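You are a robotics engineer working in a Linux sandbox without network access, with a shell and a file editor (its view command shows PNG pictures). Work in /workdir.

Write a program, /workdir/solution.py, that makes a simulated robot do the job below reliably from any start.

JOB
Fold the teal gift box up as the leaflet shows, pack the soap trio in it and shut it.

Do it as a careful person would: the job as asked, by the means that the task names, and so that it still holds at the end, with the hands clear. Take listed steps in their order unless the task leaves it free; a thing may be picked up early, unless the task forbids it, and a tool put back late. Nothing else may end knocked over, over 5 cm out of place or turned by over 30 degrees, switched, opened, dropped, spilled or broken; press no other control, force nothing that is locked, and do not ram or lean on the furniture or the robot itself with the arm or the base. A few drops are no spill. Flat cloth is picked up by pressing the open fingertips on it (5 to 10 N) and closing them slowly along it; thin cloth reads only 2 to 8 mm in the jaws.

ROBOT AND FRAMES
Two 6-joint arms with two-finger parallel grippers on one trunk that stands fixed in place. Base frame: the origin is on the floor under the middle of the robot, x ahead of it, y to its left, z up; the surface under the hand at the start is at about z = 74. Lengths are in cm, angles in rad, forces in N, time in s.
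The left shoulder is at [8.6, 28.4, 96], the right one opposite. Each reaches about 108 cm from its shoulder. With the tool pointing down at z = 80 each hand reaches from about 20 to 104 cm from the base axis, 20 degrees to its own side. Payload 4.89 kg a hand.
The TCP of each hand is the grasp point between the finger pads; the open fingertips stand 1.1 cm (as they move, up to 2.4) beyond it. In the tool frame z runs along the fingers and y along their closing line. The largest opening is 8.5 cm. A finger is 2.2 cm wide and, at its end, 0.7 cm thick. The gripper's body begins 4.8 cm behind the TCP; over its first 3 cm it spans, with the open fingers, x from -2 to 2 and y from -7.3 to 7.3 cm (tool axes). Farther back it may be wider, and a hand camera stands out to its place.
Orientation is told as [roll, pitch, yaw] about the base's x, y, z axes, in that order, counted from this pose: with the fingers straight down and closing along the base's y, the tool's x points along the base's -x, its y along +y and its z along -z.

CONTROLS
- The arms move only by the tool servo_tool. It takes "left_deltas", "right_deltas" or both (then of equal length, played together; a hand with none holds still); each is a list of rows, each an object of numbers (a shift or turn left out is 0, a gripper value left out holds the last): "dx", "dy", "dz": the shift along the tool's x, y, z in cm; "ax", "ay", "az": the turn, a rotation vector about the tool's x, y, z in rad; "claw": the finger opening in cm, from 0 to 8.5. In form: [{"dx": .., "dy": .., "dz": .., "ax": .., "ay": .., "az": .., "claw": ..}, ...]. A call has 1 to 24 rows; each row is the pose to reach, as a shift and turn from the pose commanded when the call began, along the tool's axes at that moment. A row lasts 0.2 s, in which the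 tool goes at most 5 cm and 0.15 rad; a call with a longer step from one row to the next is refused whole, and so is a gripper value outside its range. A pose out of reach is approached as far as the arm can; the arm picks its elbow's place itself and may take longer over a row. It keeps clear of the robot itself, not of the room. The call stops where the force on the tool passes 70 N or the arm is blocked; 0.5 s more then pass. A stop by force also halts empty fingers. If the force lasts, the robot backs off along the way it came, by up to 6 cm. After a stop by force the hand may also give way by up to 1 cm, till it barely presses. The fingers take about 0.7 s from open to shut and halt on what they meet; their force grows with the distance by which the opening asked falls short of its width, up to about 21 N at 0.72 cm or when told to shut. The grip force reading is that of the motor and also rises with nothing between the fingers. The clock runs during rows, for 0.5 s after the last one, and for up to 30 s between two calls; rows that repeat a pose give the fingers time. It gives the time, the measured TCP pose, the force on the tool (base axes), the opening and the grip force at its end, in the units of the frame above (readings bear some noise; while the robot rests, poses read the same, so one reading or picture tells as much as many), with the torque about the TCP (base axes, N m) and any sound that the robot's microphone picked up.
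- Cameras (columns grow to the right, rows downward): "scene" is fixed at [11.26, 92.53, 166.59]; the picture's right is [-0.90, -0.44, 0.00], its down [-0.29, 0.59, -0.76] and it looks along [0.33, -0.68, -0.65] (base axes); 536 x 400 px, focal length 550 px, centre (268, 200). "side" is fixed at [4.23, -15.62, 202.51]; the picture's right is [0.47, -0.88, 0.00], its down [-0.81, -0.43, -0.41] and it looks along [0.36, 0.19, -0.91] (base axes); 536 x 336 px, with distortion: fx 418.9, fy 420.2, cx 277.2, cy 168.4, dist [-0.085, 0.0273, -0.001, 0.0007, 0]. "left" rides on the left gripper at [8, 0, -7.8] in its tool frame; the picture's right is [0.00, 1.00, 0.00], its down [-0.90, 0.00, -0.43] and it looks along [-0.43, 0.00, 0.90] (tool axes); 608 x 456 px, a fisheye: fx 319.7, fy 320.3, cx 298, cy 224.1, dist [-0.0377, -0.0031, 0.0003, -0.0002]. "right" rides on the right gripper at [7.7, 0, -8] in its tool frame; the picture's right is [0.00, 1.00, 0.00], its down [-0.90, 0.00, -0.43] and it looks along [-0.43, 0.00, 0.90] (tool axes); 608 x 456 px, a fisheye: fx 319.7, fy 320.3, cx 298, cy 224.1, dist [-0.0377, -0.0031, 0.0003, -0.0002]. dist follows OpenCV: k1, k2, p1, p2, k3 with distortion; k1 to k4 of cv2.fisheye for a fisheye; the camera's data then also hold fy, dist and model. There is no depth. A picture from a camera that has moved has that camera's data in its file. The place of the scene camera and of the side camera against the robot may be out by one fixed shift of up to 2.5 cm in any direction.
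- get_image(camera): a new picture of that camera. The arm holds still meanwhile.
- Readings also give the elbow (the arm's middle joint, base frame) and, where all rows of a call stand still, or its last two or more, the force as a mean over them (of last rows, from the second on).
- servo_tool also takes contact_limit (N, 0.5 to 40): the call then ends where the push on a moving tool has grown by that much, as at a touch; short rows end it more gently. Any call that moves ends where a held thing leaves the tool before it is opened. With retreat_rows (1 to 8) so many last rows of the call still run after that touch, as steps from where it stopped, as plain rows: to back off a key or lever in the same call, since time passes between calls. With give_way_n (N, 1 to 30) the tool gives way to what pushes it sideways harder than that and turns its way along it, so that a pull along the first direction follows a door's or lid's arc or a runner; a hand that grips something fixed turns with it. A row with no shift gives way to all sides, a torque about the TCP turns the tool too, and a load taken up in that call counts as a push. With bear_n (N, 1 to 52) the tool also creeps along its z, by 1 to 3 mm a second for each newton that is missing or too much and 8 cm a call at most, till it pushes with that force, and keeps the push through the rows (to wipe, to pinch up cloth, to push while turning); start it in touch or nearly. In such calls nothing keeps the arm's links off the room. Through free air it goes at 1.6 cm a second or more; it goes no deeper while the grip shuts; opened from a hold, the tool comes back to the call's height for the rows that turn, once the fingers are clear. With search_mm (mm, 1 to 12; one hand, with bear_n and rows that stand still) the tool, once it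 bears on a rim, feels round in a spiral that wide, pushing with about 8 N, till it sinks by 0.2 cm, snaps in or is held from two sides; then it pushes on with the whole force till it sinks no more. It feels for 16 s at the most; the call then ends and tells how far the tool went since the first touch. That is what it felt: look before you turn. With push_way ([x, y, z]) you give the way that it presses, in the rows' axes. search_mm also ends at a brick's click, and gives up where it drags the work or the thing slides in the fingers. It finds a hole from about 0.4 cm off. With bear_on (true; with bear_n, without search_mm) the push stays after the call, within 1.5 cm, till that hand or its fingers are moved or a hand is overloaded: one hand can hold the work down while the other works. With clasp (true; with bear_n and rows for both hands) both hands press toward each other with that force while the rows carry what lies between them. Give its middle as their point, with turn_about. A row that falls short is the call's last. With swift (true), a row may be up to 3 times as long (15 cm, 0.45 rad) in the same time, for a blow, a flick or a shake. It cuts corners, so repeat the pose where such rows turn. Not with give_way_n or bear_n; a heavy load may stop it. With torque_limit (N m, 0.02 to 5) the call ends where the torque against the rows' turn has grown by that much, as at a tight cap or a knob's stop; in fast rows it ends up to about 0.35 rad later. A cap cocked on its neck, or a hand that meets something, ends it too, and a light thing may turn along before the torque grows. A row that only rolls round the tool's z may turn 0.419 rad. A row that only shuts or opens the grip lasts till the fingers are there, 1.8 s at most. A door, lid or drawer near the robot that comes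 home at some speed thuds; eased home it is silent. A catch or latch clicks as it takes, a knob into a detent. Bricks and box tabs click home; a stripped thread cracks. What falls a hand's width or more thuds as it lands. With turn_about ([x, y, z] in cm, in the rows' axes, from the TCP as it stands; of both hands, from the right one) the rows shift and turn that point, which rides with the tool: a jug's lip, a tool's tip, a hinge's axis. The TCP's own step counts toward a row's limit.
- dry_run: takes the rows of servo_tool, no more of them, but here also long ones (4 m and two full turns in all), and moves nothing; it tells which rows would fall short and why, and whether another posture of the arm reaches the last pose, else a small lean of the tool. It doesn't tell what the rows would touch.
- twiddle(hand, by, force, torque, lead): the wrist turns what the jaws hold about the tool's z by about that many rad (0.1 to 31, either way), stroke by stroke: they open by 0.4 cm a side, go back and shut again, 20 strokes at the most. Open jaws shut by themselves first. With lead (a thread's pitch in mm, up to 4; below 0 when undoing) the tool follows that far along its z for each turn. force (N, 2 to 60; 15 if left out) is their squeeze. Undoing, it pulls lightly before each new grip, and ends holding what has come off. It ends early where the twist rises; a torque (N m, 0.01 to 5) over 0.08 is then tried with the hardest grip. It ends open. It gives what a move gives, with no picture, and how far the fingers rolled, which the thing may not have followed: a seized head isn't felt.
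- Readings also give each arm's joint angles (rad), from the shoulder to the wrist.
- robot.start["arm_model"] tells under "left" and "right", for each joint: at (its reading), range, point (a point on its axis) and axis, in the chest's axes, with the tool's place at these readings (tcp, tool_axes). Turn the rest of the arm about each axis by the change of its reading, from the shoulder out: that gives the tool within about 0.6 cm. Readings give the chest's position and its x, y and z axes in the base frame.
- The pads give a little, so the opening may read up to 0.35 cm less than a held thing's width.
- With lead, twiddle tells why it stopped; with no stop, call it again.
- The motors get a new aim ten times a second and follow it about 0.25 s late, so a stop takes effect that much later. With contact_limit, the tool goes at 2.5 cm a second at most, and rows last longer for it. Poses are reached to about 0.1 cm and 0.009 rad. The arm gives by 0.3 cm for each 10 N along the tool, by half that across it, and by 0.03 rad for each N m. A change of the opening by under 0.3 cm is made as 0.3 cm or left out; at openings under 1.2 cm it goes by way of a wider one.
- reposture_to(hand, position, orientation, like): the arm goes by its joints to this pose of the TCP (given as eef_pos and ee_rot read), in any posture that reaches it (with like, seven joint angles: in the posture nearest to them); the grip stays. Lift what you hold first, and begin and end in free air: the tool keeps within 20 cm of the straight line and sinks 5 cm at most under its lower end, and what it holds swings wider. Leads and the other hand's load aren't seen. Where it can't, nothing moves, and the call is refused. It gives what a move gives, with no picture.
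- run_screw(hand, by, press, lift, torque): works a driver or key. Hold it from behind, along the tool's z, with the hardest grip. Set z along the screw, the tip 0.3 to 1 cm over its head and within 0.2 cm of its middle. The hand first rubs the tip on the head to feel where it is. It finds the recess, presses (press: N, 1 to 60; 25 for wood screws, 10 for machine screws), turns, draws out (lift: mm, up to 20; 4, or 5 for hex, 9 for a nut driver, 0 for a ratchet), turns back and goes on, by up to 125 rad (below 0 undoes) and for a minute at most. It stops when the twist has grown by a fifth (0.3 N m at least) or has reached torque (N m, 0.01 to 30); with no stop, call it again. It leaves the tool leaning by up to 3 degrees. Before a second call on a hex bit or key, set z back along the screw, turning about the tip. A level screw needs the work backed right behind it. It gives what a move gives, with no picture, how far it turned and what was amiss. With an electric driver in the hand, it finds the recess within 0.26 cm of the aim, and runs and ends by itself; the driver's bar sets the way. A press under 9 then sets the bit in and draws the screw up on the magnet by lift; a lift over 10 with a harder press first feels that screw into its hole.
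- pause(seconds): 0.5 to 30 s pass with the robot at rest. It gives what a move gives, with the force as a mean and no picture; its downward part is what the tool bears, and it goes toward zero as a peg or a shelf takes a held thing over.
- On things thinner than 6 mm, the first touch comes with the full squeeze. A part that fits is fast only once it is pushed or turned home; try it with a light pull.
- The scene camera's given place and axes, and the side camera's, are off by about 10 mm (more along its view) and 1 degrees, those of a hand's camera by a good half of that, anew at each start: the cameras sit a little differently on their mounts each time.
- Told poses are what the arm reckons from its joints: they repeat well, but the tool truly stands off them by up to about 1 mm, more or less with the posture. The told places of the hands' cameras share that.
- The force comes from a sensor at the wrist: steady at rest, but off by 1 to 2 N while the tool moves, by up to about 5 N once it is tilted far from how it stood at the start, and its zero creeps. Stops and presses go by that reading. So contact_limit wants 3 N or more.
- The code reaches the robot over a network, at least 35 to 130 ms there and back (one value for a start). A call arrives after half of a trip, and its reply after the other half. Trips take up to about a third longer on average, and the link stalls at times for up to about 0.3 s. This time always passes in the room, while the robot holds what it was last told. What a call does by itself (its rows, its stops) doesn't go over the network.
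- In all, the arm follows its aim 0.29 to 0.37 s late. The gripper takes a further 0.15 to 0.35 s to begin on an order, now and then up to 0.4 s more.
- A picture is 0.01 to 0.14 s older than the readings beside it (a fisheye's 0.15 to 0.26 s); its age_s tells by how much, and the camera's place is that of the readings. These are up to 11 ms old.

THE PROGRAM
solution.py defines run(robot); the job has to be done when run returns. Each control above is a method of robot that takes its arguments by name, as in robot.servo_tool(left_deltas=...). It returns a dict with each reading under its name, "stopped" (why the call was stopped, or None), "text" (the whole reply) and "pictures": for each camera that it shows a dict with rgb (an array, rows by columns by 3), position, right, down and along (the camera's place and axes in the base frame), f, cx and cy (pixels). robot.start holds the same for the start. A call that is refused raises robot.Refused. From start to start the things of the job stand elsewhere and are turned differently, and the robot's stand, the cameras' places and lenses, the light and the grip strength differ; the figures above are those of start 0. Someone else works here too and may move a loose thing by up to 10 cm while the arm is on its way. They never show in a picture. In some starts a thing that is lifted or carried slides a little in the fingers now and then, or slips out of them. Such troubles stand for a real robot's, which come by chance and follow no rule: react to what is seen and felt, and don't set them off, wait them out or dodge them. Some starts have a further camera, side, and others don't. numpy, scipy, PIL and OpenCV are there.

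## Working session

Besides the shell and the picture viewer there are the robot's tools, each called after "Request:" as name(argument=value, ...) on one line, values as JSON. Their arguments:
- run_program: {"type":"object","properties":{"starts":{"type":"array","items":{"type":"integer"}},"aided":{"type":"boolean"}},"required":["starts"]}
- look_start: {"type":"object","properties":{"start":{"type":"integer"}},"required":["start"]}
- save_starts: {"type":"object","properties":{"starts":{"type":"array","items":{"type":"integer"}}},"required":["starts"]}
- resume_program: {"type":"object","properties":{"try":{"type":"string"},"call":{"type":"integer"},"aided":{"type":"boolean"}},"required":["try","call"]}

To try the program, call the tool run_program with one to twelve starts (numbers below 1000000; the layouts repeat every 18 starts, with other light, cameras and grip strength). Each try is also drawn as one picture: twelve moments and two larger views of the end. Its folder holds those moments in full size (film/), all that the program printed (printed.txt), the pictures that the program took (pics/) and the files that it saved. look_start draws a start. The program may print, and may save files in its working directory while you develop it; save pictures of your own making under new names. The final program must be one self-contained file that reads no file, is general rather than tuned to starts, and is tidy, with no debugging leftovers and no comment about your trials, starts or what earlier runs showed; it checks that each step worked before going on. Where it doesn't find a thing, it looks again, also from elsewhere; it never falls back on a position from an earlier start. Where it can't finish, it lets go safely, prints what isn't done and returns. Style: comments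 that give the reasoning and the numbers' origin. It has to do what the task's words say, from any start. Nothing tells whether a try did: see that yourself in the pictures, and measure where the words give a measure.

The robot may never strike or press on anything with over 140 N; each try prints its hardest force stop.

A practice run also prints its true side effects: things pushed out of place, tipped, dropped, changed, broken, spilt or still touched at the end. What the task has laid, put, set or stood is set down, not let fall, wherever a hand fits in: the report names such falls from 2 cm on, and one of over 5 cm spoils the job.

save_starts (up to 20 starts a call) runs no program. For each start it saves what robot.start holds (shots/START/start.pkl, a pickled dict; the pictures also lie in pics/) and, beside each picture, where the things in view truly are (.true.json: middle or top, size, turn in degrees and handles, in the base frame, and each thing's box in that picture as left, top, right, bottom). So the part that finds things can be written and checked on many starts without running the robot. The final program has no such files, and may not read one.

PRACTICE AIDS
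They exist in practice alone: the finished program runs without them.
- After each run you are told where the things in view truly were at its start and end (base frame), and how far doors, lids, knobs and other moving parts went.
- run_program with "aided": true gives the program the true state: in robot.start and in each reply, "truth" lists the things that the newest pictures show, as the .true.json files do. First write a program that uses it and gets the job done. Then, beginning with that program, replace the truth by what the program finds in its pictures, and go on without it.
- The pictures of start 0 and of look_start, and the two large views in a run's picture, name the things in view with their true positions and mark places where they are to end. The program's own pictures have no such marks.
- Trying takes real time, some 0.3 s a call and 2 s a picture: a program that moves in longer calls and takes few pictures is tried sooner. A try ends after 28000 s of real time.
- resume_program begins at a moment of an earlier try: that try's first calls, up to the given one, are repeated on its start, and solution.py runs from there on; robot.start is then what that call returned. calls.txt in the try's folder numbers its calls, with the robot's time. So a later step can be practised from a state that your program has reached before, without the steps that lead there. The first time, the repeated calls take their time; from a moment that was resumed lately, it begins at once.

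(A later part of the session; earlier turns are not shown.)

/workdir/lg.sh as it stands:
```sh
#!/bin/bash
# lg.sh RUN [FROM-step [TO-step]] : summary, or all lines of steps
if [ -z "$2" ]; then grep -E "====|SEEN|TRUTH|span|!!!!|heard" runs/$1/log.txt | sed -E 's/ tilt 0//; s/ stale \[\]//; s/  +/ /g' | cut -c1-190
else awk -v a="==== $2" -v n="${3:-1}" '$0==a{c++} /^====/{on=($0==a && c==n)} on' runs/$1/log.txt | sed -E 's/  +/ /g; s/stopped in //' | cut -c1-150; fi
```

Request:
run_program(starts=[0,6,8,2,3,9], aided=true)

```text
start 0: the program ran to its end; ended at 996 s after 510 calls; force stops 4, the hardest at 87 N; side effects: none; picture: runs/068_start0/film.png
truly, at the start (base frame, cm): teal gift box middle [36.2, 11.1, 74.1], turned -74.0 degrees; soap trio middle [38.7, -21.2, 75.4], turned 115.0 degrees; teal gift box inside top [36.6, 11.2, 74.3], turned -74.0 degrees; teal gift box right inner wall middle [41.0, -6.2, 74.1], turned to 0.0 degrees (shut 90.0, open 0.0); teal gift box left lid wing middle [49.5, 25.3, 74.1], turned to 0.0 degrees (shut 90.0, open 0.0); teal gift box right wall top middle [40.2, -3.4, 74.1], turned to 0.0 degrees (shut 90.0, open 0.0); teal gift box tuck flap middle [59.6, 17.6, 74.1], turned to -0.0 degrees (shut 90.0, open 0.0); teal gift box right outer wall middle [39.4, -0.5, 74.1], turned to -0.0 degrees (shut 90.0, open 0.0); teal gift box right back ear middle [47.2, 2.2, 74.1], turned to 0.0 degrees (shut 90.0, open 0.0); leaflet middle [76.9, 11.1, 87.3], turned -79.0 degrees; teal gift box left back ear middle [41.0, 24.3, 74.1], turned to 0.0 degrees (shut 90.0, open 0.0); teal gift box lid middle [52.1, 15.5, 74.1], turned to -0.0 degrees (shut 90.0, open 0.0); teal gift box right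 lid wing middle [54.9, 5.8, 74.1], turned to 0.0 degrees (shut 90.0, open 0.0); teal gift box right front ear middle [31.4, -2.1, 74.1], turned to -0.0 degrees (shut 90.0, open 0.0)
truly, at the end (base frame, cm): teal gift box middle [36.9, 1.5, 74.1], turned -91.0 degrees; soap trio middle [36.7, 1.5, 75.7], turned 89.0 degrees; teal gift box inside top [37.3, 1.5, 74.3], turned -91.0 degrees; teal gift box right wall top middle [36.7, -7.5, 79.4], turned to 94.8 degrees (shut 90.0, open 0.0); teal gift box left wall top middle [37.1, 10.5, 79.4], turned to 94.6 degrees (shut 90.0, open 0.0); teal gift box right outer wall middle [36.7, -7.8, 76.8], turned to 89.5 degrees (shut 90.0, open 0.0); teal gift box left outer wall middle [37.1, 10.9, 76.8], turned to 89.5 degrees (shut 90.0, open 0.0); teal gift box right front ear middle [33.5, -7.4, 76.7], turned to 89.5 degrees (shut 90.0, open 0.0); teal gift box left front ear middle [33.9, 10.6, 76.7], turned to 89.5 degrees (shut 90.0, open 0.0); teal gift box right lid wing middle [36.8, -6.5, 77.3], turned to 96.5 degrees (shut 90.0, open 0.0); teal gift box right inner wall middle [36.7, -7.2, 76.8], turned to 85.6 degrees (shut 90.0, open 0.0); teal gift box left inner wall middle [37.1, 10.2, 76.8], turned to 85.8 degrees (shut 90.0, open 0.0); teal gift box left lid wing middle [37.1, 9.3, 77.3], turned to 101.0 degrees (shut 90.0, open 0.0); teal gift box right back ear middle [39.8, -7.6, 76.6], turned to 89.5 degrees (shut 90.0, open 0.0); teal gift box left back ear middle [40.2, 10.4, 76.6], turned to 89.5 degrees (shut 90.0, open 0.0); teal gift box lid middle [37.0, 1.5, 79.2], turned to 91.2 degrees (shut 90.0, open 0.0)
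truly, parts that move: teal gift box right inner wall turns from 90 (shut) to 0 (open) degrees: 0 at the start, -19.7 to 107.7 on the way, 85.6 at the end; teal gift box left lid wing turns from 90 (shut) to 0 (open) degrees: 0 at the start, 0 to 172 on the way, 101 at the end; teal gift box right wall top turns from 90 (shut) to 0 (open) degrees: 0 at the start, -0.3 to 124.1 on the way, 94.8 at the end; teal gift box tuck flap turns from 90 (shut) to 0 (open) degrees: -0 at the start, -24.6 to 118.7 on the way, 88.3 at the end; teal gift box right outer wall turns from 90 (shut) to 0 (open) degrees: -0 at the start, -0.3 to 90 on the way, 89.5 at the end; teal gift box right back ear turns from 90 (shut) to 0 (open) degrees: 0 at the start, -39.4 to 155.7 on the way, 89.5 at the end; teal gift box left back ear turns from 90 (shut) to 0 (open) degrees: 0 at the start, -39.4 to 155 on the way, 89.5 at the end; teal gift box lid turns from 90 (shut) to 0 (open) degrees: -0 at the start, -43.5 to 91.2 on the way, 91.2 at the end
slide box: stopped in row 5 (left hand): the force on the tool passed its limit at 87 N (the readings are from after the stop); the commanded pose is now the measured one
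slide box: stopped in row 6 (left hand): the force on the tool passed its limit at 70 N (the readings are from after the stop); the commanded pose is now the measured one
slide box: stopped in row 6 (left hand): the force on the tool passed its limit at 72 N (the readings are from after the stop); the commanded pose is now the measured one
slide box: stopped in row 6 (left hand): the force on the tool passed its limit at 70 N (the readings are from after the stop); the commanded pose is now the measured one
result None
find box, set soap aside, slide box x5, calibrate, front wall, raise tuck flap, back wall, right ears, left ears, square walls, right side wall x2, left side wall, open lid, pack soap, tuck flap, right wing, left wing, shut lid

start 6: the program ran to its end; ended at 922 s after 456 calls; force stops 0; side effects: none; picture: runs/068_start6/film.png
truly, at the start (base frame, cm): teal gift box middle [77.3, 11.4, 74.1], turned -69.0 degrees; soap trio middle [81.0, -21.4, 75.4], turned -41.0 degrees; teal gift box inside top [77.6, 11.5, 74.3], turned -69.0 degrees; teal gift box left inner wall middle [70.9, 28.1, 74.1], turned to 0.0 degrees (shut 90.0, open 0.0); teal gift box left wall top middle [71.9, 25.4, 74.1], turned to 0.0 degrees (shut 90.0, open 0.0); teal gift box left outer wall middle [73.0, 22.6, 74.1], turned to -0.0 degrees (shut 90.0, open 0.0); teal gift box left back ear middle [80.8, 25.0, 74.1], turned to 0.0 degrees (shut 90.0, open 0.0); teal gift box left front ear middle [65.6, 19.2, 74.1], turned to -0.0 degrees (shut 90.0, open 0.0); teal gift box left lid wing middle [89.1, 26.7, 74.1], turned to 0.0 degrees (shut 90.0, open 0.0); teal gift box right front ear middle [73.7, -2.3, 74.1], turned to -0.0 degrees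 (shut 90.0, open 0.0); teal gift box back wall middle [85.0, 14.3, 74.1], turned to -0.0 degrees (shut 90.0, open 0.0); teal gift box front wall middle [69.5, 8.4, 74.1], turned to 0.0 degrees (shut 90.0, open 0.0); teal gift box lid middle [92.6, 17.2, 74.1], turned to -0.0 degrees (shut 90.0, open 0.0)
truly, at the end (base frame, cm): teal gift box middle [65.8, -3.3, 74.1], turned -92.0 degrees; soap trio middle [65.3, -3.2, 75.7], turned 88.0 degrees; teal gift box inside top [66.2, -3.3, 74.3], turned -92.0 degrees; teal gift box left wall top middle [66.1, 5.7, 79.4], turned to 94.8 degrees (shut 90.0, open 0.0); teal gift box right wall top middle [65.4, -12.3, 79.4], turned to 94.9 degrees (shut 90.0, open 0.0); teal gift box left outer wall middle [66.1, 6.1, 76.8], turned to 89.5 degrees (shut 90.0, open 0.0); teal gift box right outer wall middle [65.4, -12.6, 76.8], turned to 89.5 degrees (shut 90.0, open 0.0); teal gift box left front ear middle [62.9, 5.8, 76.7], turned to 89.5 degrees (shut 90.0, open 0.0); teal gift box right front ear middle [62.2, -12.2, 76.7], turned to 89.5 degrees (shut 90.0, open 0.0); teal gift box left inner wall middle [66.1, 5.4, 76.8], turned to 85.6 degrees (shut 90.0, open 0.0); teal gift box left lid wing middle [66.1, 4.5, 77.3], turned to 101.0 degrees (shut 90.0, open 0.0); teal gift box right lid wing middle [65.5, -11.2, 77.3], turned to 96.9 degrees (shut 90.0, open 0.0); teal gift box right inner wall middle [65.5, -12.0, 76.8], turned to 85.6 degrees (shut 90.0, open 0.0); teal gift box left back ear middle [69.2, 5.6, 76.6], turned to 89.5 degrees (shut 90.0, open 0.0); teal gift box right back ear middle [68.6, -12.4, 76.6], turned to 89.5 degrees (shut 90.0, open 0.0); teal gift box lid middle [65.8, -3.3, 79.2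], turned to 91.2 degrees (shut 90.0, open 0.0)
truly, parts that move: teal gift box left inner wall turns from 90 (shut) to 0 (open) degrees: 0 at the start, -22 to 107.9 on the way, 85.6 at the end; teal gift box left wall top turns from 90 (shut) to 0 (open) degrees: 0 at the start, -0.4 to 126.3 on the way, 94.8 at the end; teal gift box left outer wall turns from 90 (shut) to 0 (open) degrees: -0 at the start, -6.7 to 90.2 on the way, 89.5 at the end; teal gift box left back ear turns from 90 (shut) to 0 (open) degrees: 0 at the start, -36.5 to 153.7 on the way, 89.5 at the end; teal gift box left front ear turns from 90 (shut) to 0 (open) degrees: -0 at the start, -47.5 to 157.6 on the way, 89.5 at the end; teal gift box left lid wing turns from 90 (shut) to 0 (open) degrees: 0 at the start, 0 to 172 on the way, 101 at the end; teal gift box right front ear turns from 90 (shut) to 0 (open) degrees: -0 at the start, -47.5 to 156.3 on the way, 89.5 at the end; teal gift box back wall turns from 90 (shut) to 0 (open) degrees: -0 at the start, -0 to 150.2 on the way, 91.4 at the end
result None
find box, set soap aside, slide box x4, calibrate, front wall, raise tuck flap, back wall, right ears, left ears, square walls, right side wall, left side wall, open lid, pack soap, tuck flap, right wing, left wing, shut lid

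start 8: the program ran to its end; ended at 832 s after 454 calls; force stops 0; side effects: none; picture: runs/068_start8/film.png
truly, at the start (base frame, cm): teal gift box middle [67.3, 10.7, 74.1], turned -133.0 degrees; soap trio middle [62.0, -16.8, 75.4], turned -141.0 degrees; teal gift box inside top [67.6, 10.4, 74.3], turned -133.0 degrees; teal gift box right lid wing middle [72.6, -8.0, 74.1], turned to 0.0 degrees (shut 90.0, open 0.0); teal gift box left front ear middle [69.1, 24.7, 74.1], turned to -0.0 degrees (shut 90.0, open 0.0); teal gift box right back ear middle [65.5, -3.3, 74.1], turned to 0.0 degrees (shut 90.0, open 0.0); teal gift box right inner wall middle [55.1, -2.4, 74.1], turned to 0.0 degrees (shut 90.0, open 0.0); teal gift box front wall middle [61.3, 16.3, 74.1], turned to 0.0 degrees (shut 90.0, open 0.0); teal gift box right wall top middle [57.1, -0.3, 74.1], turned to 0.0 degrees (shut 90.0, open 0.0); teal gift box right outer wall middle [59.2, 1.9, 74.1], turned to -0.0 degrees (shut 90.0, open 0.0); teal gift box left outer wall middle [75.5, 19.5, 74.1], turned to -0.0 degrees (shut 90.0, open 0.0); teal gift box left wall top middle [77.5, 21.7, 74.1], turned to 0.0 degrees (shut 90.0, open 0.0); teal gift box left inner wall middle [79.5, 23.8, 74.1], turned to 0.0 degrees (shut 90.0, open 0.0); teal gift box lid middle [79.4, -0.5, 74.1], turned to -0.0 degrees (shut 90.0, open 0.0); teal gift box tuck flap middle [85.1, -5.8, 74.1], turned to -0.0 degrees (shut 90.0, open 0.0); teal gift box right front ear middle [53.5, 7.8, 74.1], turned to -0.0 degrees (shut 90.0, open 0.0)
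truly, at the end (base frame, cm): teal gift box middle [54.5, 17.6, 74.1], turned -105.0 degrees; soap trio middle [54.0, 17.6, 75.7], turned -105.0 degrees; teal gift box inside top [54.8, 17.5, 74.3], turned -105.0 degrees; teal gift box right lid wing middle [57.7, 6.2, 85.0], turned to 0.2 degrees (shut 90.0, open 0.0); teal gift box right inner wall middle [49.7, 0.4, 74.7], turned to 13.3 degrees (shut 90.0, open 0.0); teal gift box left lid wing middle [63.1, 25.7, 85.0], turned to 0.2 degrees (shut 90.0, open 0.0); teal gift box right wall top middle [50.5, 3.1, 74.2], turned to -1.4 degrees (shut 90.0, open 0.0); teal gift box right back ear middle [55.1, 8.0, 76.6], turned to 87.7 degrees (shut 90.0, open 0.0); teal gift box right outer wall middle [51.3, 6.0, 74.2], turned to 0.2 degrees (shut 90.0, open 0.0); teal gift box tuck flap middle [59.1, 16.3, 91.4], turned to 69.1 degrees (shut 90.0, open 0.0); teal gift box right front ear middle [49.1, 9.8, 76.6], turned to 90.0 degrees (shut 90.0, open 0.0); teal gift box left wall top middle [56.9, 26.3, 79.5], turned to 82.8 degrees (shut 90.0, open 0.0); teal gift box lid middle [60.4, 15.9, 84.9], turned to -8.1 degrees (shut 90.0, open 0.0); teal gift box left front ear middle [53.8, 27.1, 76.6], turned to 89.5 degrees (shut 90.0, open 0.0); teal gift box left outer wall middle [56.9, 26.6, 76.8], turned to 89.5 degrees (shut 90.0, open 0.0); teal gift box left inner wall middle [56.8, 25.9, 76.9], turned to 96.3 degrees (shut 90.0, open 0.0)
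truly, parts that move: teal gift box right lid wing turns from 90 (shut) to 0 (open) degrees: 0 at the start, 0 to 0.2 on the way, 0.2 at the end; teal gift box left front ear turns from 90 (shut) to 0 (open) degrees: -0 at the start, -49.7 to 156.9 on the way, 89.5 at the end; teal gift box right back ear turns from 90 (shut) to 0 (open) degrees: 0 at the start, -50.2 to 155 on the way, 87.7 at the end; teal gift box right inner wall turns from 90 (shut) to 0 (open) degrees: 0 at the start, 0 to 36.7 on the way, 13.3 at the end; teal gift box front wall turns from 90 (shut) to 0 (open) degrees: 0 at the start, 0 to 152.1 on the way, 91.3 at the end; teal gift box right wall top turns from 90 (shut) to 0 (open) degrees: 0 at the start, -4.2 to 12.1 on the way, -1.4 at the end; teal gift box right outer wall turns from 90 (shut) to 0 (open) degrees: -0 at the start, -1.5 to 0.4 on the way, 0.2 at the end; teal gift box left outer wall turns from 90 (shut) to 0 (open) degrees: -0 at the start, -4.7 to 90 on the way, 89.5 at the end
pack soap: the box has been moved
tuck flap: the right arm fell short of its pose
FAILED Setback('the right arm fell short of its pose')
find box, set soap aside, slide box x3, calibrate, front wall, raise tuck flap, back wall, right ears, left ears, square walls, right side wall, left side wall, open lid, pack soap x3, tuck flap

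start 2: the program ran to its end; ended at 816 s after 436 calls; force stops 0; side effects: none; picture: runs/068_start2/film.png
truly, at the start (base frame, cm): teal gift box middle [31.6, 16.9, 74.1], turned -99.0 degrees; soap trio middle [42.2, -14.7, 75.4], turned 129.0 degrees; teal gift box inside top [32.0, 16.9, 74.3], turned -99.0 degrees; leaflet middle [78.1, 14.4, 87.3], turned -90.0 degrees; teal gift box left lid wing middle [49.5, 24.4, 74.1], turned to 0.0 degrees (shut 90.0, open 0.0); teal gift box right lid wing middle [46.5, 4.4, 74.1], turned to 0.0 degrees (shut 90.0, open 0.0); teal gift box left back ear middle [41.4, 27.0, 74.1], turned to 0.0 degrees (shut 90.0, open 0.0); teal gift box tuck flap middle [55.6, 13.3, 74.1], turned to -0.0 degrees (shut 90.0, open 0.0); teal gift box left inner wall middle [34.3, 34.6, 74.1], turned to 0.0 degrees (shut 90.0, open 0.0); teal gift box left wall top middle [33.9, 31.7, 74.1], turned to 0.0 degrees (shut 90.0, open 0.0); teal gift box left outer wall middle [33.4, 28.8, 74.1], turned to -0.0 degrees (shut 90.0, open 0.0); teal gift box lid middle [47.9, 14.5, 74.1], turned to -0.0 degrees (shut 90.0, open 0.0); teal gift box right back ear middle [38.0, 4.4, 74.1], turned to 0.0 degrees (shut 90.0, open 0.0); teal gift box back wall middle [39.9, 15.7, 74.1], turned to -0.0 degrees (shut 90.0, open 0.0); teal gift box left front ear middle [25.3, 29.5, 74.1], turned to -0.0 degrees (shut 90.0, open 0.0); teal gift box right inner wall middle [29.0, -0.8, 74.1], turned to 0.0 degrees (shut 90.0, open 0.0)
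truly, at the end (base frame, cm): teal gift box middle [37.6, 0.7, 74.1], turned -92.0 degrees; soap trio middle [37.0, 0.8, 75.7], turned 88.0 degrees; teal gift box inside top [38.0, 0.7, 74.3], turned -92.0 degrees; teal gift box right wall top middle [37.3, -8.3, 79.4], turned to 94.8 degrees (shut 90.0, open 0.0); teal gift box left wall top middle [37.9, 9.7, 79.4], turned to 94.7 degrees (shut 90.0, open 0.0); teal gift box right outer wall middle [37.2, -8.6, 76.8], turned to 89.5 degrees (shut 90.0, open 0.0); teal gift box left outer wall middle [37.9, 10.1, 76.8], turned to 89.5 degrees (shut 90.0, open 0.0); teal gift box right front ear middle [34.1, -8.2, 76.7], turned to 89.5 degrees (shut 90.0, open 0.0); teal gift box left front ear middle [34.7, 9.8, 76.7], turned to 89.5 degrees (shut 90.0, open 0.0); teal gift box right lid wing middle [37.3, -7.3, 77.3], turned to 96.1 degrees (shut 90.0, open 0.0); teal gift box right inner wall middle [37.3, -8.0, 76.8], turned to 85.5 degrees (shut 90.0, open 0.0); teal gift box left inner wall middle [37.9, 9.4, 76.8], turned to 85.6 degrees (shut 90.0, open 0.0); teal gift box left lid wing middle [37.8, 8.5, 77.3], turned to 101.0 degrees (shut 90.0, open 0.0); teal gift box right back ear middle [40.4, -8.4, 76.6], turned to 89.5 degrees (shut 90.0, open 0.0); teal gift box left back ear middle [41.0, 9.6, 76.6], turned to 89.5 degrees (shut 90.0, open 0.0); teal gift box lid middle [37.6, 0.7, 79.2], turned to 91.2 degrees (shut 90.0, open 0.0)
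truly, parts that move: teal gift box left lid wing turns from 90 (shut) to 0 (open) degrees: 0 at the start, 0 to 172 on the way, 101 at the end; teal gift box right lid wing turns from 90 (shut) to 0 (open) degrees: 0 at the start, 0 to 165.4 on the way, 96.1 at the end; teal gift box left back ear turns from 90 (shut) to 0 (open) degrees: 0 at the start, -56.8 to 156 on the way, 89.5 at the end; teal gift box tuck flap turns from 90 (shut) to 0 (open) degrees: -0 at the start, -28.5 to 119.2 on the way, 88.3 at the end; teal gift box left inner wall turns from 90 (shut) to 0 (open) degrees: 0 at the start, -19.8 to 108.4 on the way, 85.6 at the end; teal gift box left wall top turns from 90 (shut) to 0 (open) degrees: 0 at the start, -0.4 to 124.1 on the way, 94.7 at the end; teal gift box left outer wall turns from 90 (shut) to 0 (open) degrees: -0 at the start, -2.5 to 90.4 on the way, 89.5 at the end; teal gift box lid turns from 90 (shut) to 0 (open) degrees: -0 at the start, -45.2 to 91.2 on the way, 91.2 at the end
result None
find box, set soap aside, slide box x2, calibrate, front wall, raise tuck flap, back wall, right ears, left ears, square walls, right side wall, left side wall, open lid, pack soap, tuck flap, right wing, left wing, shut lid

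start 3: the program ran to its end; ended at 872 s after 458 calls; force stops 0; side effects: none; picture: runs/068_start3/film.png
truly, at the start (base frame, cm): teal gift box middle [34.5, 9.0, 74.1], turned -108.0 degrees; soap trio middle [44.5, -20.2, 75.4], turned -88.0 degrees; teal gift box inside top [34.9, 8.9, 74.3], turned -108.0 degrees; leaflet middle [74.5, 20.4, 87.3], turned -86.0 degrees; teal gift box left lid wing middle [53.4, 13.5, 74.1], turned to 0.0 degrees (shut 90.0, open 0.0); teal gift box tuck flap middle [57.5, 1.5, 74.1], turned to -0.0 degrees (shut 90.0, open 0.0); teal gift box left back ear middle [45.9, 17.4, 74.1], turned to 0.0 degrees (shut 90.0, open 0.0); teal gift box right lid wing middle [47.1, -5.8, 74.1], turned to 0.0 degrees (shut 90.0, open 0.0); teal gift box left inner wall middle [40.1, 26.1, 74.1], turned to 0.0 degrees (shut 90.0, open 0.0); teal gift box left wall top middle [39.2, 23.3, 74.1], turned to 0.0 degrees (shut 90.0, open 0.0); teal gift box lid middle [50.2, 3.9, 74.1], turned to -0.0 degrees (shut 90.0, open 0.0); teal gift box left outer wall middle [38.3, 20.4, 74.1], turned to -0.0 degrees (shut 90.0, open 0.0); teal gift box right back ear middle [38.7, -4.4, 74.1], turned to 0.0 degrees (shut 90.0, open 0.0)
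truly, at the end (base frame, cm): teal gift box middle [35.3, 1.6, 74.1], turned -89.0 degrees; soap trio middle [34.9, 1.7, 75.7], turned -89.0 degrees; teal gift box inside top [35.7, 1.6, 74.3], turned -89.0 degrees; teal gift box right wall top middle [35.4, -7.4, 79.4], turned to 94.7 degrees (shut 90.0, open 0.0); teal gift box left wall top middle [35.2, 10.6, 79.4], turned to 94.8 degrees (shut 90.0, open 0.0); teal gift box right outer wall middle [35.4, -7.7, 76.8], turned to 89.5 degrees (shut 90.0, open 0.0); teal gift box left outer wall middle [35.2, 11.0, 76.8], turned to 89.5 degrees (shut 90.0, open 0.0); teal gift box right front ear middle [32.2, -7.4, 76.7], turned to 89.5 degrees (shut 90.0, open 0.0); teal gift box left front ear middle [32.0, 10.6, 76.7], turned to 89.5 degrees (shut 90.0, open 0.0); teal gift box right lid wing middle [35.4, -6.4, 77.3], turned to 95.8 degrees (shut 90.0, open 0.0); teal gift box right inner wall middle [35.4, -7.1, 76.8], turned to 85.7 degrees (shut 90.0, open 0.0); teal gift box left inner wall middle [35.2, 10.3, 76.8], turned to 85.5 degrees (shut 90.0, open 0.0); teal gift box left lid wing middle [35.2, 9.4, 77.3], turned to 100.9 degrees (shut 90.0, open 0.0); teal gift box right back ear middle [38.5, -7.4, 76.6], turned to 89.5 degrees (shut 90.0, open 0.0); teal gift box left back ear middle [38.3, 10.6, 76.6], turned to 89.5 degrees (shut 90.0, open 0.0); teal gift box lid middle [35.3, 1.6, 79.2], turned to 91.0 degrees (shut 90.0, open 0.0)
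truly, parts that move: teal gift box left lid wing turns from 90 (shut) to 0 (open) degrees: 0 at the start, 0 to 172 on the way, 100.9 at the end; teal gift box tuck flap turns from 90 (shut) to 0 (open) degrees: -0 at the start, -27.8 to 119.2 on the way, 88.5 at the end; teal gift box left back ear turns from 90 (shut) to 0 (open) degrees: 0 at the start, -58 to 156.4 on the way, 89.5 at the end; teal gift box right lid wing turns from 90 (shut) to 0 (open) degrees: 0 at the start, 0 to 164 on the way, 95.8 at the end; teal gift box left inner wall turns from 90 (shut) to 0 (open) degrees: 0 at the start, -13.1 to 109.1 on the way, 85.5 at the end; teal gift box left wall top turns from 90 (shut) to 0 (open) degrees: 0 at the start, -0.4 to 117.4 on the way, 94.8 at the end; teal gift box lid turns from 90 (shut) to 0 (open) degrees: -0 at the start, -45.2 to 91 on the way, 91 at the end; teal gift box left outer wall turns from 90 (shut) to 0 (open) degrees: -0 at the start, -2.7 to 90.5 on the way, 89.5 at the end
result None
find box, set soap aside, slide box, calibrate, front wall, raise tuck flap, back wall, right ears, left ears, square walls, right side wall x2, left side wall, open lid, pack soap, tuck flap, right wing, left wing, shut lid

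start 9: the program ran to its end; ended at 312 s after 211 calls; force stops 13, the hardest at 95 N; side effects: none; picture: runs/068_start9/film.png
truly, at the start (base frame, cm): teal gift box middle [36.3, 21.9, 74.1], turned -64.0 degrees; soap trio middle [41.3, -13.3, 75.4], turned -110.0 degrees; teal gift box inside top [36.7, 22.1, 74.3], turned -64.0 degrees; teal gift box tuck flap middle [58.1, 32.5, 74.1], turned to -0.0 degrees (shut 90.0, open 0.0); teal gift box left lid wing middle [46.8, 38.3, 74.1], turned to 0.0 degrees (shut 90.0, open 0.0); teal gift box lid middle [51.1, 29.1, 74.1], turned to -0.0 degrees (shut 90.0, open 0.0); teal gift box left back ear middle [38.6, 35.8, 74.1], turned to 0.0 degrees (shut 90.0, open 0.0); teal gift box back wall middle [43.8, 25.6, 74.1], turned to -0.0 degrees (shut 90.0, open 0.0); teal gift box right lid wing middle [55.6, 20.1, 74.1], turned to 0.0 degrees (shut 90.0, open 0.0); teal gift box right inner wall middle [44.2, 5.8, 74.1], turned to 0.0 degrees (shut 90.0, open 0.0); leaflet middle [75.9, 16.0, 87.3], turned -97.0 degrees; teal gift box right wall top middle [42.9, 8.5, 74.1], turned to 0.0 degrees (shut 90.0, open 0.0); teal gift box right back ear middle [48.7, 15.2, 74.1], turned to 0.0 degrees (shut 90.0, open 0.0); teal gift box right outer wall middle [41.6, 11.2, 74.1], turned to -0.0 degrees (shut 90.0, open 0.0); teal gift box left wall top middle [29.8, 35.4, 74.1], turned to 0.0 degrees (shut 90.0, open 0.0); teal gift box left outer wall middle [31.1, 32.7, 74.1], turned to -0.0 degrees (shut 90.0, open 0.0)
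truly, at the end (base frame, cm): teal gift box middle [31.9, 1.8, 74.2], turned -83.0 degrees; soap trio middle [36.3, -29.5, 75.4], turned 180.0 degrees; teal gift box inside top [32.3, 1.8, 74.3], turned -83.0 degrees; teal gift box right inner wall middle [34.0, -16.0, 74.2], turned to 0.1 degrees (shut 90.0, open 0.0); teal gift box left inner wall middle [29.7, 19.6, 74.2], turned to -0.0 degrees (shut 90.0, open 0.0); teal gift box right wall top middle [33.7, -13.1, 74.2], turned to 0.2 degrees (shut 90.0, open 0.0); teal gift box left wall top middle [30.1, 16.7, 74.2], turned to 1.0 degrees (shut 90.0, open 0.0); teal gift box right outer wall middle [33.3, -10.1, 74.1], turned to -0.0 degrees (shut 90.0, open 0.0); teal gift box left outer wall middle [30.4, 13.7, 74.1], turned to -0.0 degrees (shut 90.0, open 0.0); teal gift box right front ear middle [25.1, -10.6, 74.2], turned to 0.0 degrees (shut 90.0, open 0.0); teal gift box left front ear middle [22.4, 12.2, 74.2], turned to 0.1 degrees (shut 90.0, open 0.0); teal gift box right back ear middle [41.3, -8.6, 74.2], turned to 0.0 degrees (shut 90.0, open 0.0); teal gift box left back ear middle [38.6, 14.1, 74.2], turned to 0.1 degrees (shut 90.0, open 0.0); teal gift box front wall middle [23.7, 0.8, 74.2], turned to 0.1 degrees (shut 90.0, open 0.0); teal gift box right lid wing middle [49.5, -6.3, 74.2], turned to 0.0 degrees (shut 90.0, open 0.0); teal gift box left lid wing middle [47.1, 13.8, 74.2], turned to 0.0 degrees (shut 90.0, open 0.0)
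truly, parts that move: teal gift box tuck flap turns from 90 (shut) to 0 (open) degrees: -0 at the start, -0 to -0 on the way, -0 at the end; teal gift box left lid wing turns from 90 (shut) to 0 (open) degrees: 0 at the start, 0 to 0 on the way, 0 at the end; teal gift box lid turns from 90 (shut) to 0 (open) degrees: -0 at the start, -0 to -0 on the way, -0 at the end; teal gift box left back ear turns from 90 (shut) to 0 (open) degrees: 0 at the start, 0 to 0.1 on the way, 0.1 at the end; teal gift box back wall turns from 90 (shut) to 0 (open) degrees: -0 at the start, -0 to -0 on the way, 0 at the end; teal gift box right lid wing turns from 90 (shut) to 0 (open) degrees: 0 at the start, 0 to 0 on the way, 0 at the end; teal gift box right inner wall turns from 90 (shut) to 0 (open) degrees: 0 at the start, 0 to 0.1 on the way, 0.1 at the end; teal gift box right wall top turns from 90 (shut) to 0 (open) degrees: 0 at the start, -0.1 to 0.2 on the way, 0.2 at the end
slide box: the left arm fell short of its pose
slide box: the left arm fell short of its pose
slide box: stopped in row 8 (left hand): the force on the tool passed its limit at 70 N (the readings are from after the stop); the commanded pose is now the measured one
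slide box: stopped in row 8 (left hand): the force on the tool passed its limit at 95 N (the readings are from after the stop); the commanded pose is now the measured one
slide box: stopped in row 7 (left hand): the force on the tool passed its limit at 95 N (the readings are from after the stop); the commanded pose is now the measured one
slide box: stopped in row 6 (left hand): the force on the tool passed its limit at 70 N (the readings are from after the stop); the commanded pose is now the measured one
slide box: stopped in row 6 (left hand): the force on the tool passed its limit at 70 N (the readings are from after the stop); the commanded pose is now the measured one
slide box: stopped in row 6 (left hand): the force on the tool passed its limit at 92 N (the readings are from after the stop); the commanded pose is now the measured one
slide box: stopped in row 5 (left hand): the force on the tool passed its limit at 73 N (the readings are from after the stop); the commanded pose is now the measured one
slide box: stopped in row 5 (left hand): the force on the tool passed its limit at 77 N (the readings are from after the stop); the commanded pose is now the measured one
slide box: stopped in row 5 (left hand): the force on the tool passed its limit at 84 N (the readings are from after the stop); the commanded pose is now the measured one
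slide box: stopped in row 5 (left hand): the force on the tool passed its limit at 70 N (the readings are from after the stop); the commanded pose is now the measured one
slide box: stopped in row 5 (left hand): the force on the tool passed its limit at 78 N (the readings are from after the stop); the commanded pose is now the measured one
slide box: stopped in row 5 (left hand): the force on the tool passed its limit at 88 N (the readings are from after the stop); the commanded pose is now the measured one
slide box: stopped in row 5 (left hand): the force on the tool passed its limit at 70 N (the readings are from after the stop); the commanded pose is now the measured one
result slide box
find box, set soap aside, slide box x15
```

```bash
cd /workdir; ./sm.py $(ls runs | tail -1 | cut -c1-3)
```

```text
068_start0 | findbo, setsoas, slidebo !'stopped in row 5 (left hand): the force on the tool passed it, slidebo !'stopped in row 6 (left hand): the force on the tool passed it, slidebo !'stopped in row 6 (left hand): the force on the tool passed it, slidebo, slidebo !'stopped in row 6 (left hand): the force on the tool passed it, calib, frontwa 91, raisetufl 62, backwa 89, rightea 88/89, leftea 89/91/87/81, squarwa 87/91, rightsiwa 0c extra, rightsiwa 2c, leftsiwa 2c, openli -21, packso, tuckfl -6/67, rightwi 96, leftwi 102/-14/65, shutli 89 

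068_start2 | findbo, setsoas, slidebo, calib, frontwa 91, slidebo, raisetufl 65, backwa 90, rightea 89/89, leftea 90/92/86/83, squarwa 86/93, rightsiwa 2c, leftsiwa 2c, openli -21, packso, tuckfl -5/68, rightwi 96, leftwi 103/-11/69, shutli 89 

068_start3 | findbo, setsoas, slidebo, calib, frontwa 91, raisetufl 64, backwa 90, rightea 92/91, leftea 92/92/87/83, squarwa 86/92, rightsiwa 0c extra, rightsiwa 2c, leftsiwa 2c, openli -20, packso, tuckfl -5/68, rightwi 97, leftwi 103/-11/68, shutli 89 

068_start6 | findbo, setsoas, slidebo, slidebo, calib, frontwa 90, slidebo, raisetufl 65, backwa 88, slidebo, rightea 89/89, leftea 91/89/86/80, squarwa 92/90, rightsiwa 2c, leftsiwa 2c, openli -21, packso, tuckfl -5/67, rightwi 97, leftwi 102/-11/70, shutli 90 

068_start8 | findbo, setsoas, slidebo, slidebo, calib, frontwa 91, slidebo, raisetufl 65, backwa 91, rightea 93/89, leftea 93/91/86/82, squarwa 92/93, rightsiwa 0c extra, leftsiwa agree 0.55 0c extra, openli -19 agree 0.83, packso !'the box has been moved') agree 0.82, packso agree 0.84, packso agree 0.82, tuckfl !'the right arm fell short of its pose') 

068_start9 | findbo, setsoas, slidebo !'the left arm fell short of its pose'), slidebo !'the left arm fell short of its pose'), slidebo !'stopped in row 8 (left hand): the force on the tool passed it, slidebo !'stopped in row 8 (left hand): the force on the tool passed it, slidebo !'stopped in row 7 (left hand): the force on the tool passed it, slidebo !'stopped in row 6 (left hand): the force on the tool passed it, slidebo !'stopped in row 6 (left hand): the force on the tool passed it, slidebo !'stopped in row 6 (left hand): the force on the tool passed it, slidebo !'stopped in row 5 (left hand): the force on the tool passed it, slidebo !'stopped in row 5 (left hand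): the force on the tool passed it, slidebo !'stopped in row 5 (left hand): the force on the tool passed it, slidebo !'stopped in row 5 (left hand): the force on the tool passed it, slidebo !'stopped in row 5 (left hand): the force on the tool passed it, slidebo !'stopped in row 5 (left hand): the force on the tool passed it, slidebo !'stopped in row 5 (left hand): the force on the tool passed it 
```

```bash
cd /workdir && for n in 1 3 5; do ./lg.sh 068_start9 "slide box" $n | cut -c1-190 | grep -v "let_go\|pictures"; done; for n in 1 4 5; do ./lg.sh 068_start0 "slide box" $n | cut -c1-190| grep -v "let_go\|pictures"; done; grep -h span runs/068_start{0,9}/log.txt | cut -c1-30
```

```text
==== slide box
 [30] slide:1183 l p=[10.8 -5.3 12.68] F=[ 0.1 -0.5 0.6] w=0.0 r p=[16.2 5.68 12.68] F=[0.2 0.3 0. ] w=0.0 
 [31] slide:1184 l p=[10.77 -5.25 5.37] F=[ 0.4 0.2 -0.5] w=0.0 r p=[16.19 5.69 4.12] F=[ 0.3 -0.2 0.4] w=0.0 
 [32] slide:1190 l p=[10.77 -5.24 5.25] F=[-0.1 -0.3 0. ] w=0.0 r p=[16.18 5.66 2.69] F=[0.5 0.7 2.4] w=0.0 
 [33] slide:1190 l p=[ 3.39 -4. 5.19] F=[-0.3 -0.4 0.5] w=0.0 r p=[22.63 1.64 2.7 ] F=[-0.9 -0.1 -1. ] w=0.0 
!!!! Setback('the left arm fell short of its pose')
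 [34] withdraw:658 r p=[22.61 1.64 2.68] F=[-0.7 -0.5 1.4] w=0.0 
 [35] withdraw:660 r p=[22.58 1.6 23.94] F=[-0.6 0.3 -1.1] w=0.0 
 [36] withdraw:658 l p=[ 3.41 -3.99 5.2 ] F=[-0.4 -0.1 0.1] w=0.0 
 [37] withdraw:660 l p=[ 3.48 -4.14 24.11] F=[-0.2 -0.2 0.1] w=0.0 
[42] t=57 SEEN (35.71 20.37 -65.9) agree 0.92 soap [ 36.31 -29.06 -0.04 0.96]
 TRUTH (35.52 19.98 -66.0) tilt 0 soap ([36.3, -29.5, 75.4], 180.0) stale []
==== slide box
 [56] slide:1183 l p=[11.16 -4.59 12.58] F=[ 0.4 -0.2 -0.2] w=0.0 r p=[16.53 4.61 12.58] F=[ 1. -0.1 -0.3] w=0.0 
 [57] slide:1184 l p=[11.14 -4.44 3.24] F=[ 0.2 -0.5 0.4] w=0.0 r p=[16.54 4.51 3.28] F=[-0.8 0.3 0.3] w=0.0 
 [58] slide:1190 l p=[ 8.19 -3.71 2.68] F=[1.5 0.9 3.2] w=0.0 r p=[19.94 2.88 2.71] F=[0.5 0.3 0.9] w=0.0 row 8 (left hand): the force on the tool pas
!!!! Setback('row 8 (left hand): the force on the tool passed its limit at 70 N (the readings are from after the stop); the commanded pose is no
 [59] withdraw:658 r p=[19.97 2.86 2.72] F=[ 0.6 -0.4 0. ] w=0.0 
 [60] withdraw:660 r p=[20. 2.75 24.08] F=[ 0.3 -0. -0.8] w=0.0 
 [61] withdraw:658 l p=[ 8.27 -3.67 2.77] F=[-0.1 0.8 -0.6] w=0.0 
 [62] withdraw:660 l p=[ 8.19 -3.73 24.13] F=[ 0.2 0.1 -0.5] w=0.0 
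[67] t=95 SEEN (34.49 15.87 -70.4) agree 0.85 soap [ 36.37 -29.18 179.31 0.95]
 TRUTH (34.30 15.44 -70.6) tilt 0 soap ([36.3, -29.5, 75.4], 180.0) stale []
==== slide box
 [80] slide:1183 l p=[11.47 -3.75 12.61] F=[ 0.4 0.1 -0.2] w=0.0 r p=[16.8 3.23 12.58] F=[ 0.4 -0. 0.2] w=0.0 
 [81] slide:1184 l p=[11.43 -3.59 3.24] F=[-0.1 -0.6 0.3] w=0.0 r p=[16.75 3.28 3.32] F=[-0.2 0. -0.2] w=0.0 
 [82] slide:1190 l p=[ 9.44 -2.78 2.68] F=[1. 0.1 2.6] w=0.0 r p=[19.14 2.12 2.69] F=[-0.4 0.2 0. ] w=0.0 row 7 (left hand): the force on the tool pas
!!!! Setback('row 7 (left hand): the force on the tool passed its limit at 95 N (the readings are from after the stop); the commanded pose is no
 [83] withdraw:658 r p=[19.13 2.13 2.71] F=[ 0.4 -0.3 -0.3] w=0.0 
 [84] withdraw:660 r p=[19.22 2.01 24.04] F=[-0.2 0.3 -0.5] w=0.0 
 [85] withdraw:658 l p=[ 9.45 -2.8 2.68] F=[-0.3 0.3 1.3] w=0.0 
 [86] withdraw:660 l p=[ 9.44 -2.85 24. ] F=[-0. 0.5 -0.8] w=0.0 
[91] t=132 SEEN (33.58 11.49 -74.2) agree 0.89 soap [ 36.44 -29. 179.75 0.96]
 TRUTH (33.41 11.08 -74.4) tilt 0 soap ([36.3, -29.5, 75.4], 180.0) stale []
==== slide box
 [31] slide:1183 l p=[11.54 -3.46 12.57] F=[ 0.4 -0.4 0.8] w=0.0 r p=[16.85 2.94 12.57] F=[-0.4 -0.2 -0.4] w=0.0 
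 [32] slide:1184 l p=[11.46 -3.37 3.28] F=[-0.1 -0.4 -0.7] w=0.0 r p=[16.84 2.88 3.25] F=[ 0.2 -0.1 0.4] w=0.0 
 [33] slide:1190 l p=[10.78 -2.94 2.68] F=[1.5 0. 2.1] w=0.0 r p=[17.79 2.58 2.69] F=[-0.1 -0.3 0.1] w=0.0 row 5 (left hand): the force on the tool pa
!!!! Setback('row 5 (left hand): the force on the tool passed its limit at 87 N (the readings are from after the stop); the commanded pose is no
 [34] withdraw:658 r p=[17.68 2.62 2.7 ] F=[ 0.1 -0.7 -0.3] w=0.0 
 [35] withdraw:660 r p=[17.83 2.51 24. ] F=[-0.1 -0.2 -0.4] w=0.0 
 [36] withdraw:658 l p=[10.77 -2.94 2.68] F=[-0.8 0.1 1.5] w=0.0 
 [37] withdraw:660 l p=[10.77 -2.91 24.03] F=[ 0. -0.2 -0.3] w=0.0 
[42] t=63 SEEN (35.47 10.42 -74.2) agree 0.97 soap [ 40.47 -29.22 180.16 0.96]
 TRUTH (36.09 10.11 -75.1) tilt 0 soap ([40.6, -29.5, 75.4], -1.0) stale []
==== slide box
 [67] slide:1183 l p=[11.69 -3.07 12.57] F=[ 0.2 -0.2 0.9] w=0.0 r p=[16.96 2.19 12.62] F=[ 0.2 -0.2 -0.1] w=0.0 
 [68] slide:1184 l p=[11.68 -2.85 3.28] F=[-0.8 -0.1 -0.8] w=0.0 r p=[17.01 2.14 3.23] F=[ 0.3 -0. -0.1] w=0.0 
 [69] slide:1190 l p=[2.82 3.47 2.65] F=[ 6.5 -4. 15.1] w=0.0 r p=[25.59 -2.23 2.66] F=[-2.7 1.4 7.7] w=0.0 
 [70] slide:1191 l p=[ 2.71 3.43 12.33] F=[ 0.2 -0.5 -1. ] w=0.0 r p=[25.72 -2.3 12.36] F=[-0.3 -0.4 -0.4] w=0.0 
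[75] t=117 SEEN (36.13 1.58 -85.1) agree 0.97 soap [ 40.48 -29.1 179.86 0.97]
 TRUTH (36.66 1.20 -86.0) tilt 0 soap ([40.6, -29.5, 75.4], -1.0) stale []
==== slide box
 [76] slide:1183 l p=[11.98 -1.12 12.6 ] F=[-0.4 -0.5 0.8] w=0.0 r p=[11.97 0.96 12.63] F=[ 0.1 -0. 0. ] w=0.0 
 [77] slide:1184 l p=[11.97 -0.97 3.34] F=[ 0.2 0.6 -0.5] w=0.0 r p=[11.96 0.95 3.27] F=[-0.2 0.2 -0.1] w=0.0 
 [78] slide:1190 l p=[10.9 0.91 2.69] F=[-0.2 -1.9 2.1] w=0.0 r p=[12.93 0.44 2.66] F=[ 0.8 -0.8 2. ] w=0.0 row 6 (left hand): the force on the tool p
!!!! Setback('row 6 (left hand): the force on the tool passed its limit at 70 N (the readings are from after the stop); the commanded pose is no
 [79] withdraw:658 r p=[12.9 0.47 2.68] F=[-0.2 -0.5 -0.1] w=0.0 
 [80] withdraw:660 r p=[12.93 0.42 24.1 ] F=[-0.4 -0.5 0. ] w=0.0 
 [81] withdraw:658 l p=[10.91 0.89 2.69] F=[-0.3 -1.4 0.8] w=0.0 
 [82] withdraw:660 l p=[10.84 0.85 24. ] F=[-0.5 -0.4 -0.8] w=0.0 
[87] t=136 SEEN (36.33 0.65 -88.1) agree 0.98 soap [ 40.43 -29.17 0.23 0.98]
 TRUTH (36.86 0.30 -89.1) tilt 0 soap ([40.6, -29.5, 75.4], -1.0) stale []
span [22.5 68.5] mounts {'left
span [23.  68.5] mounts {'left
span [18. 65.] mounts {'left':
```

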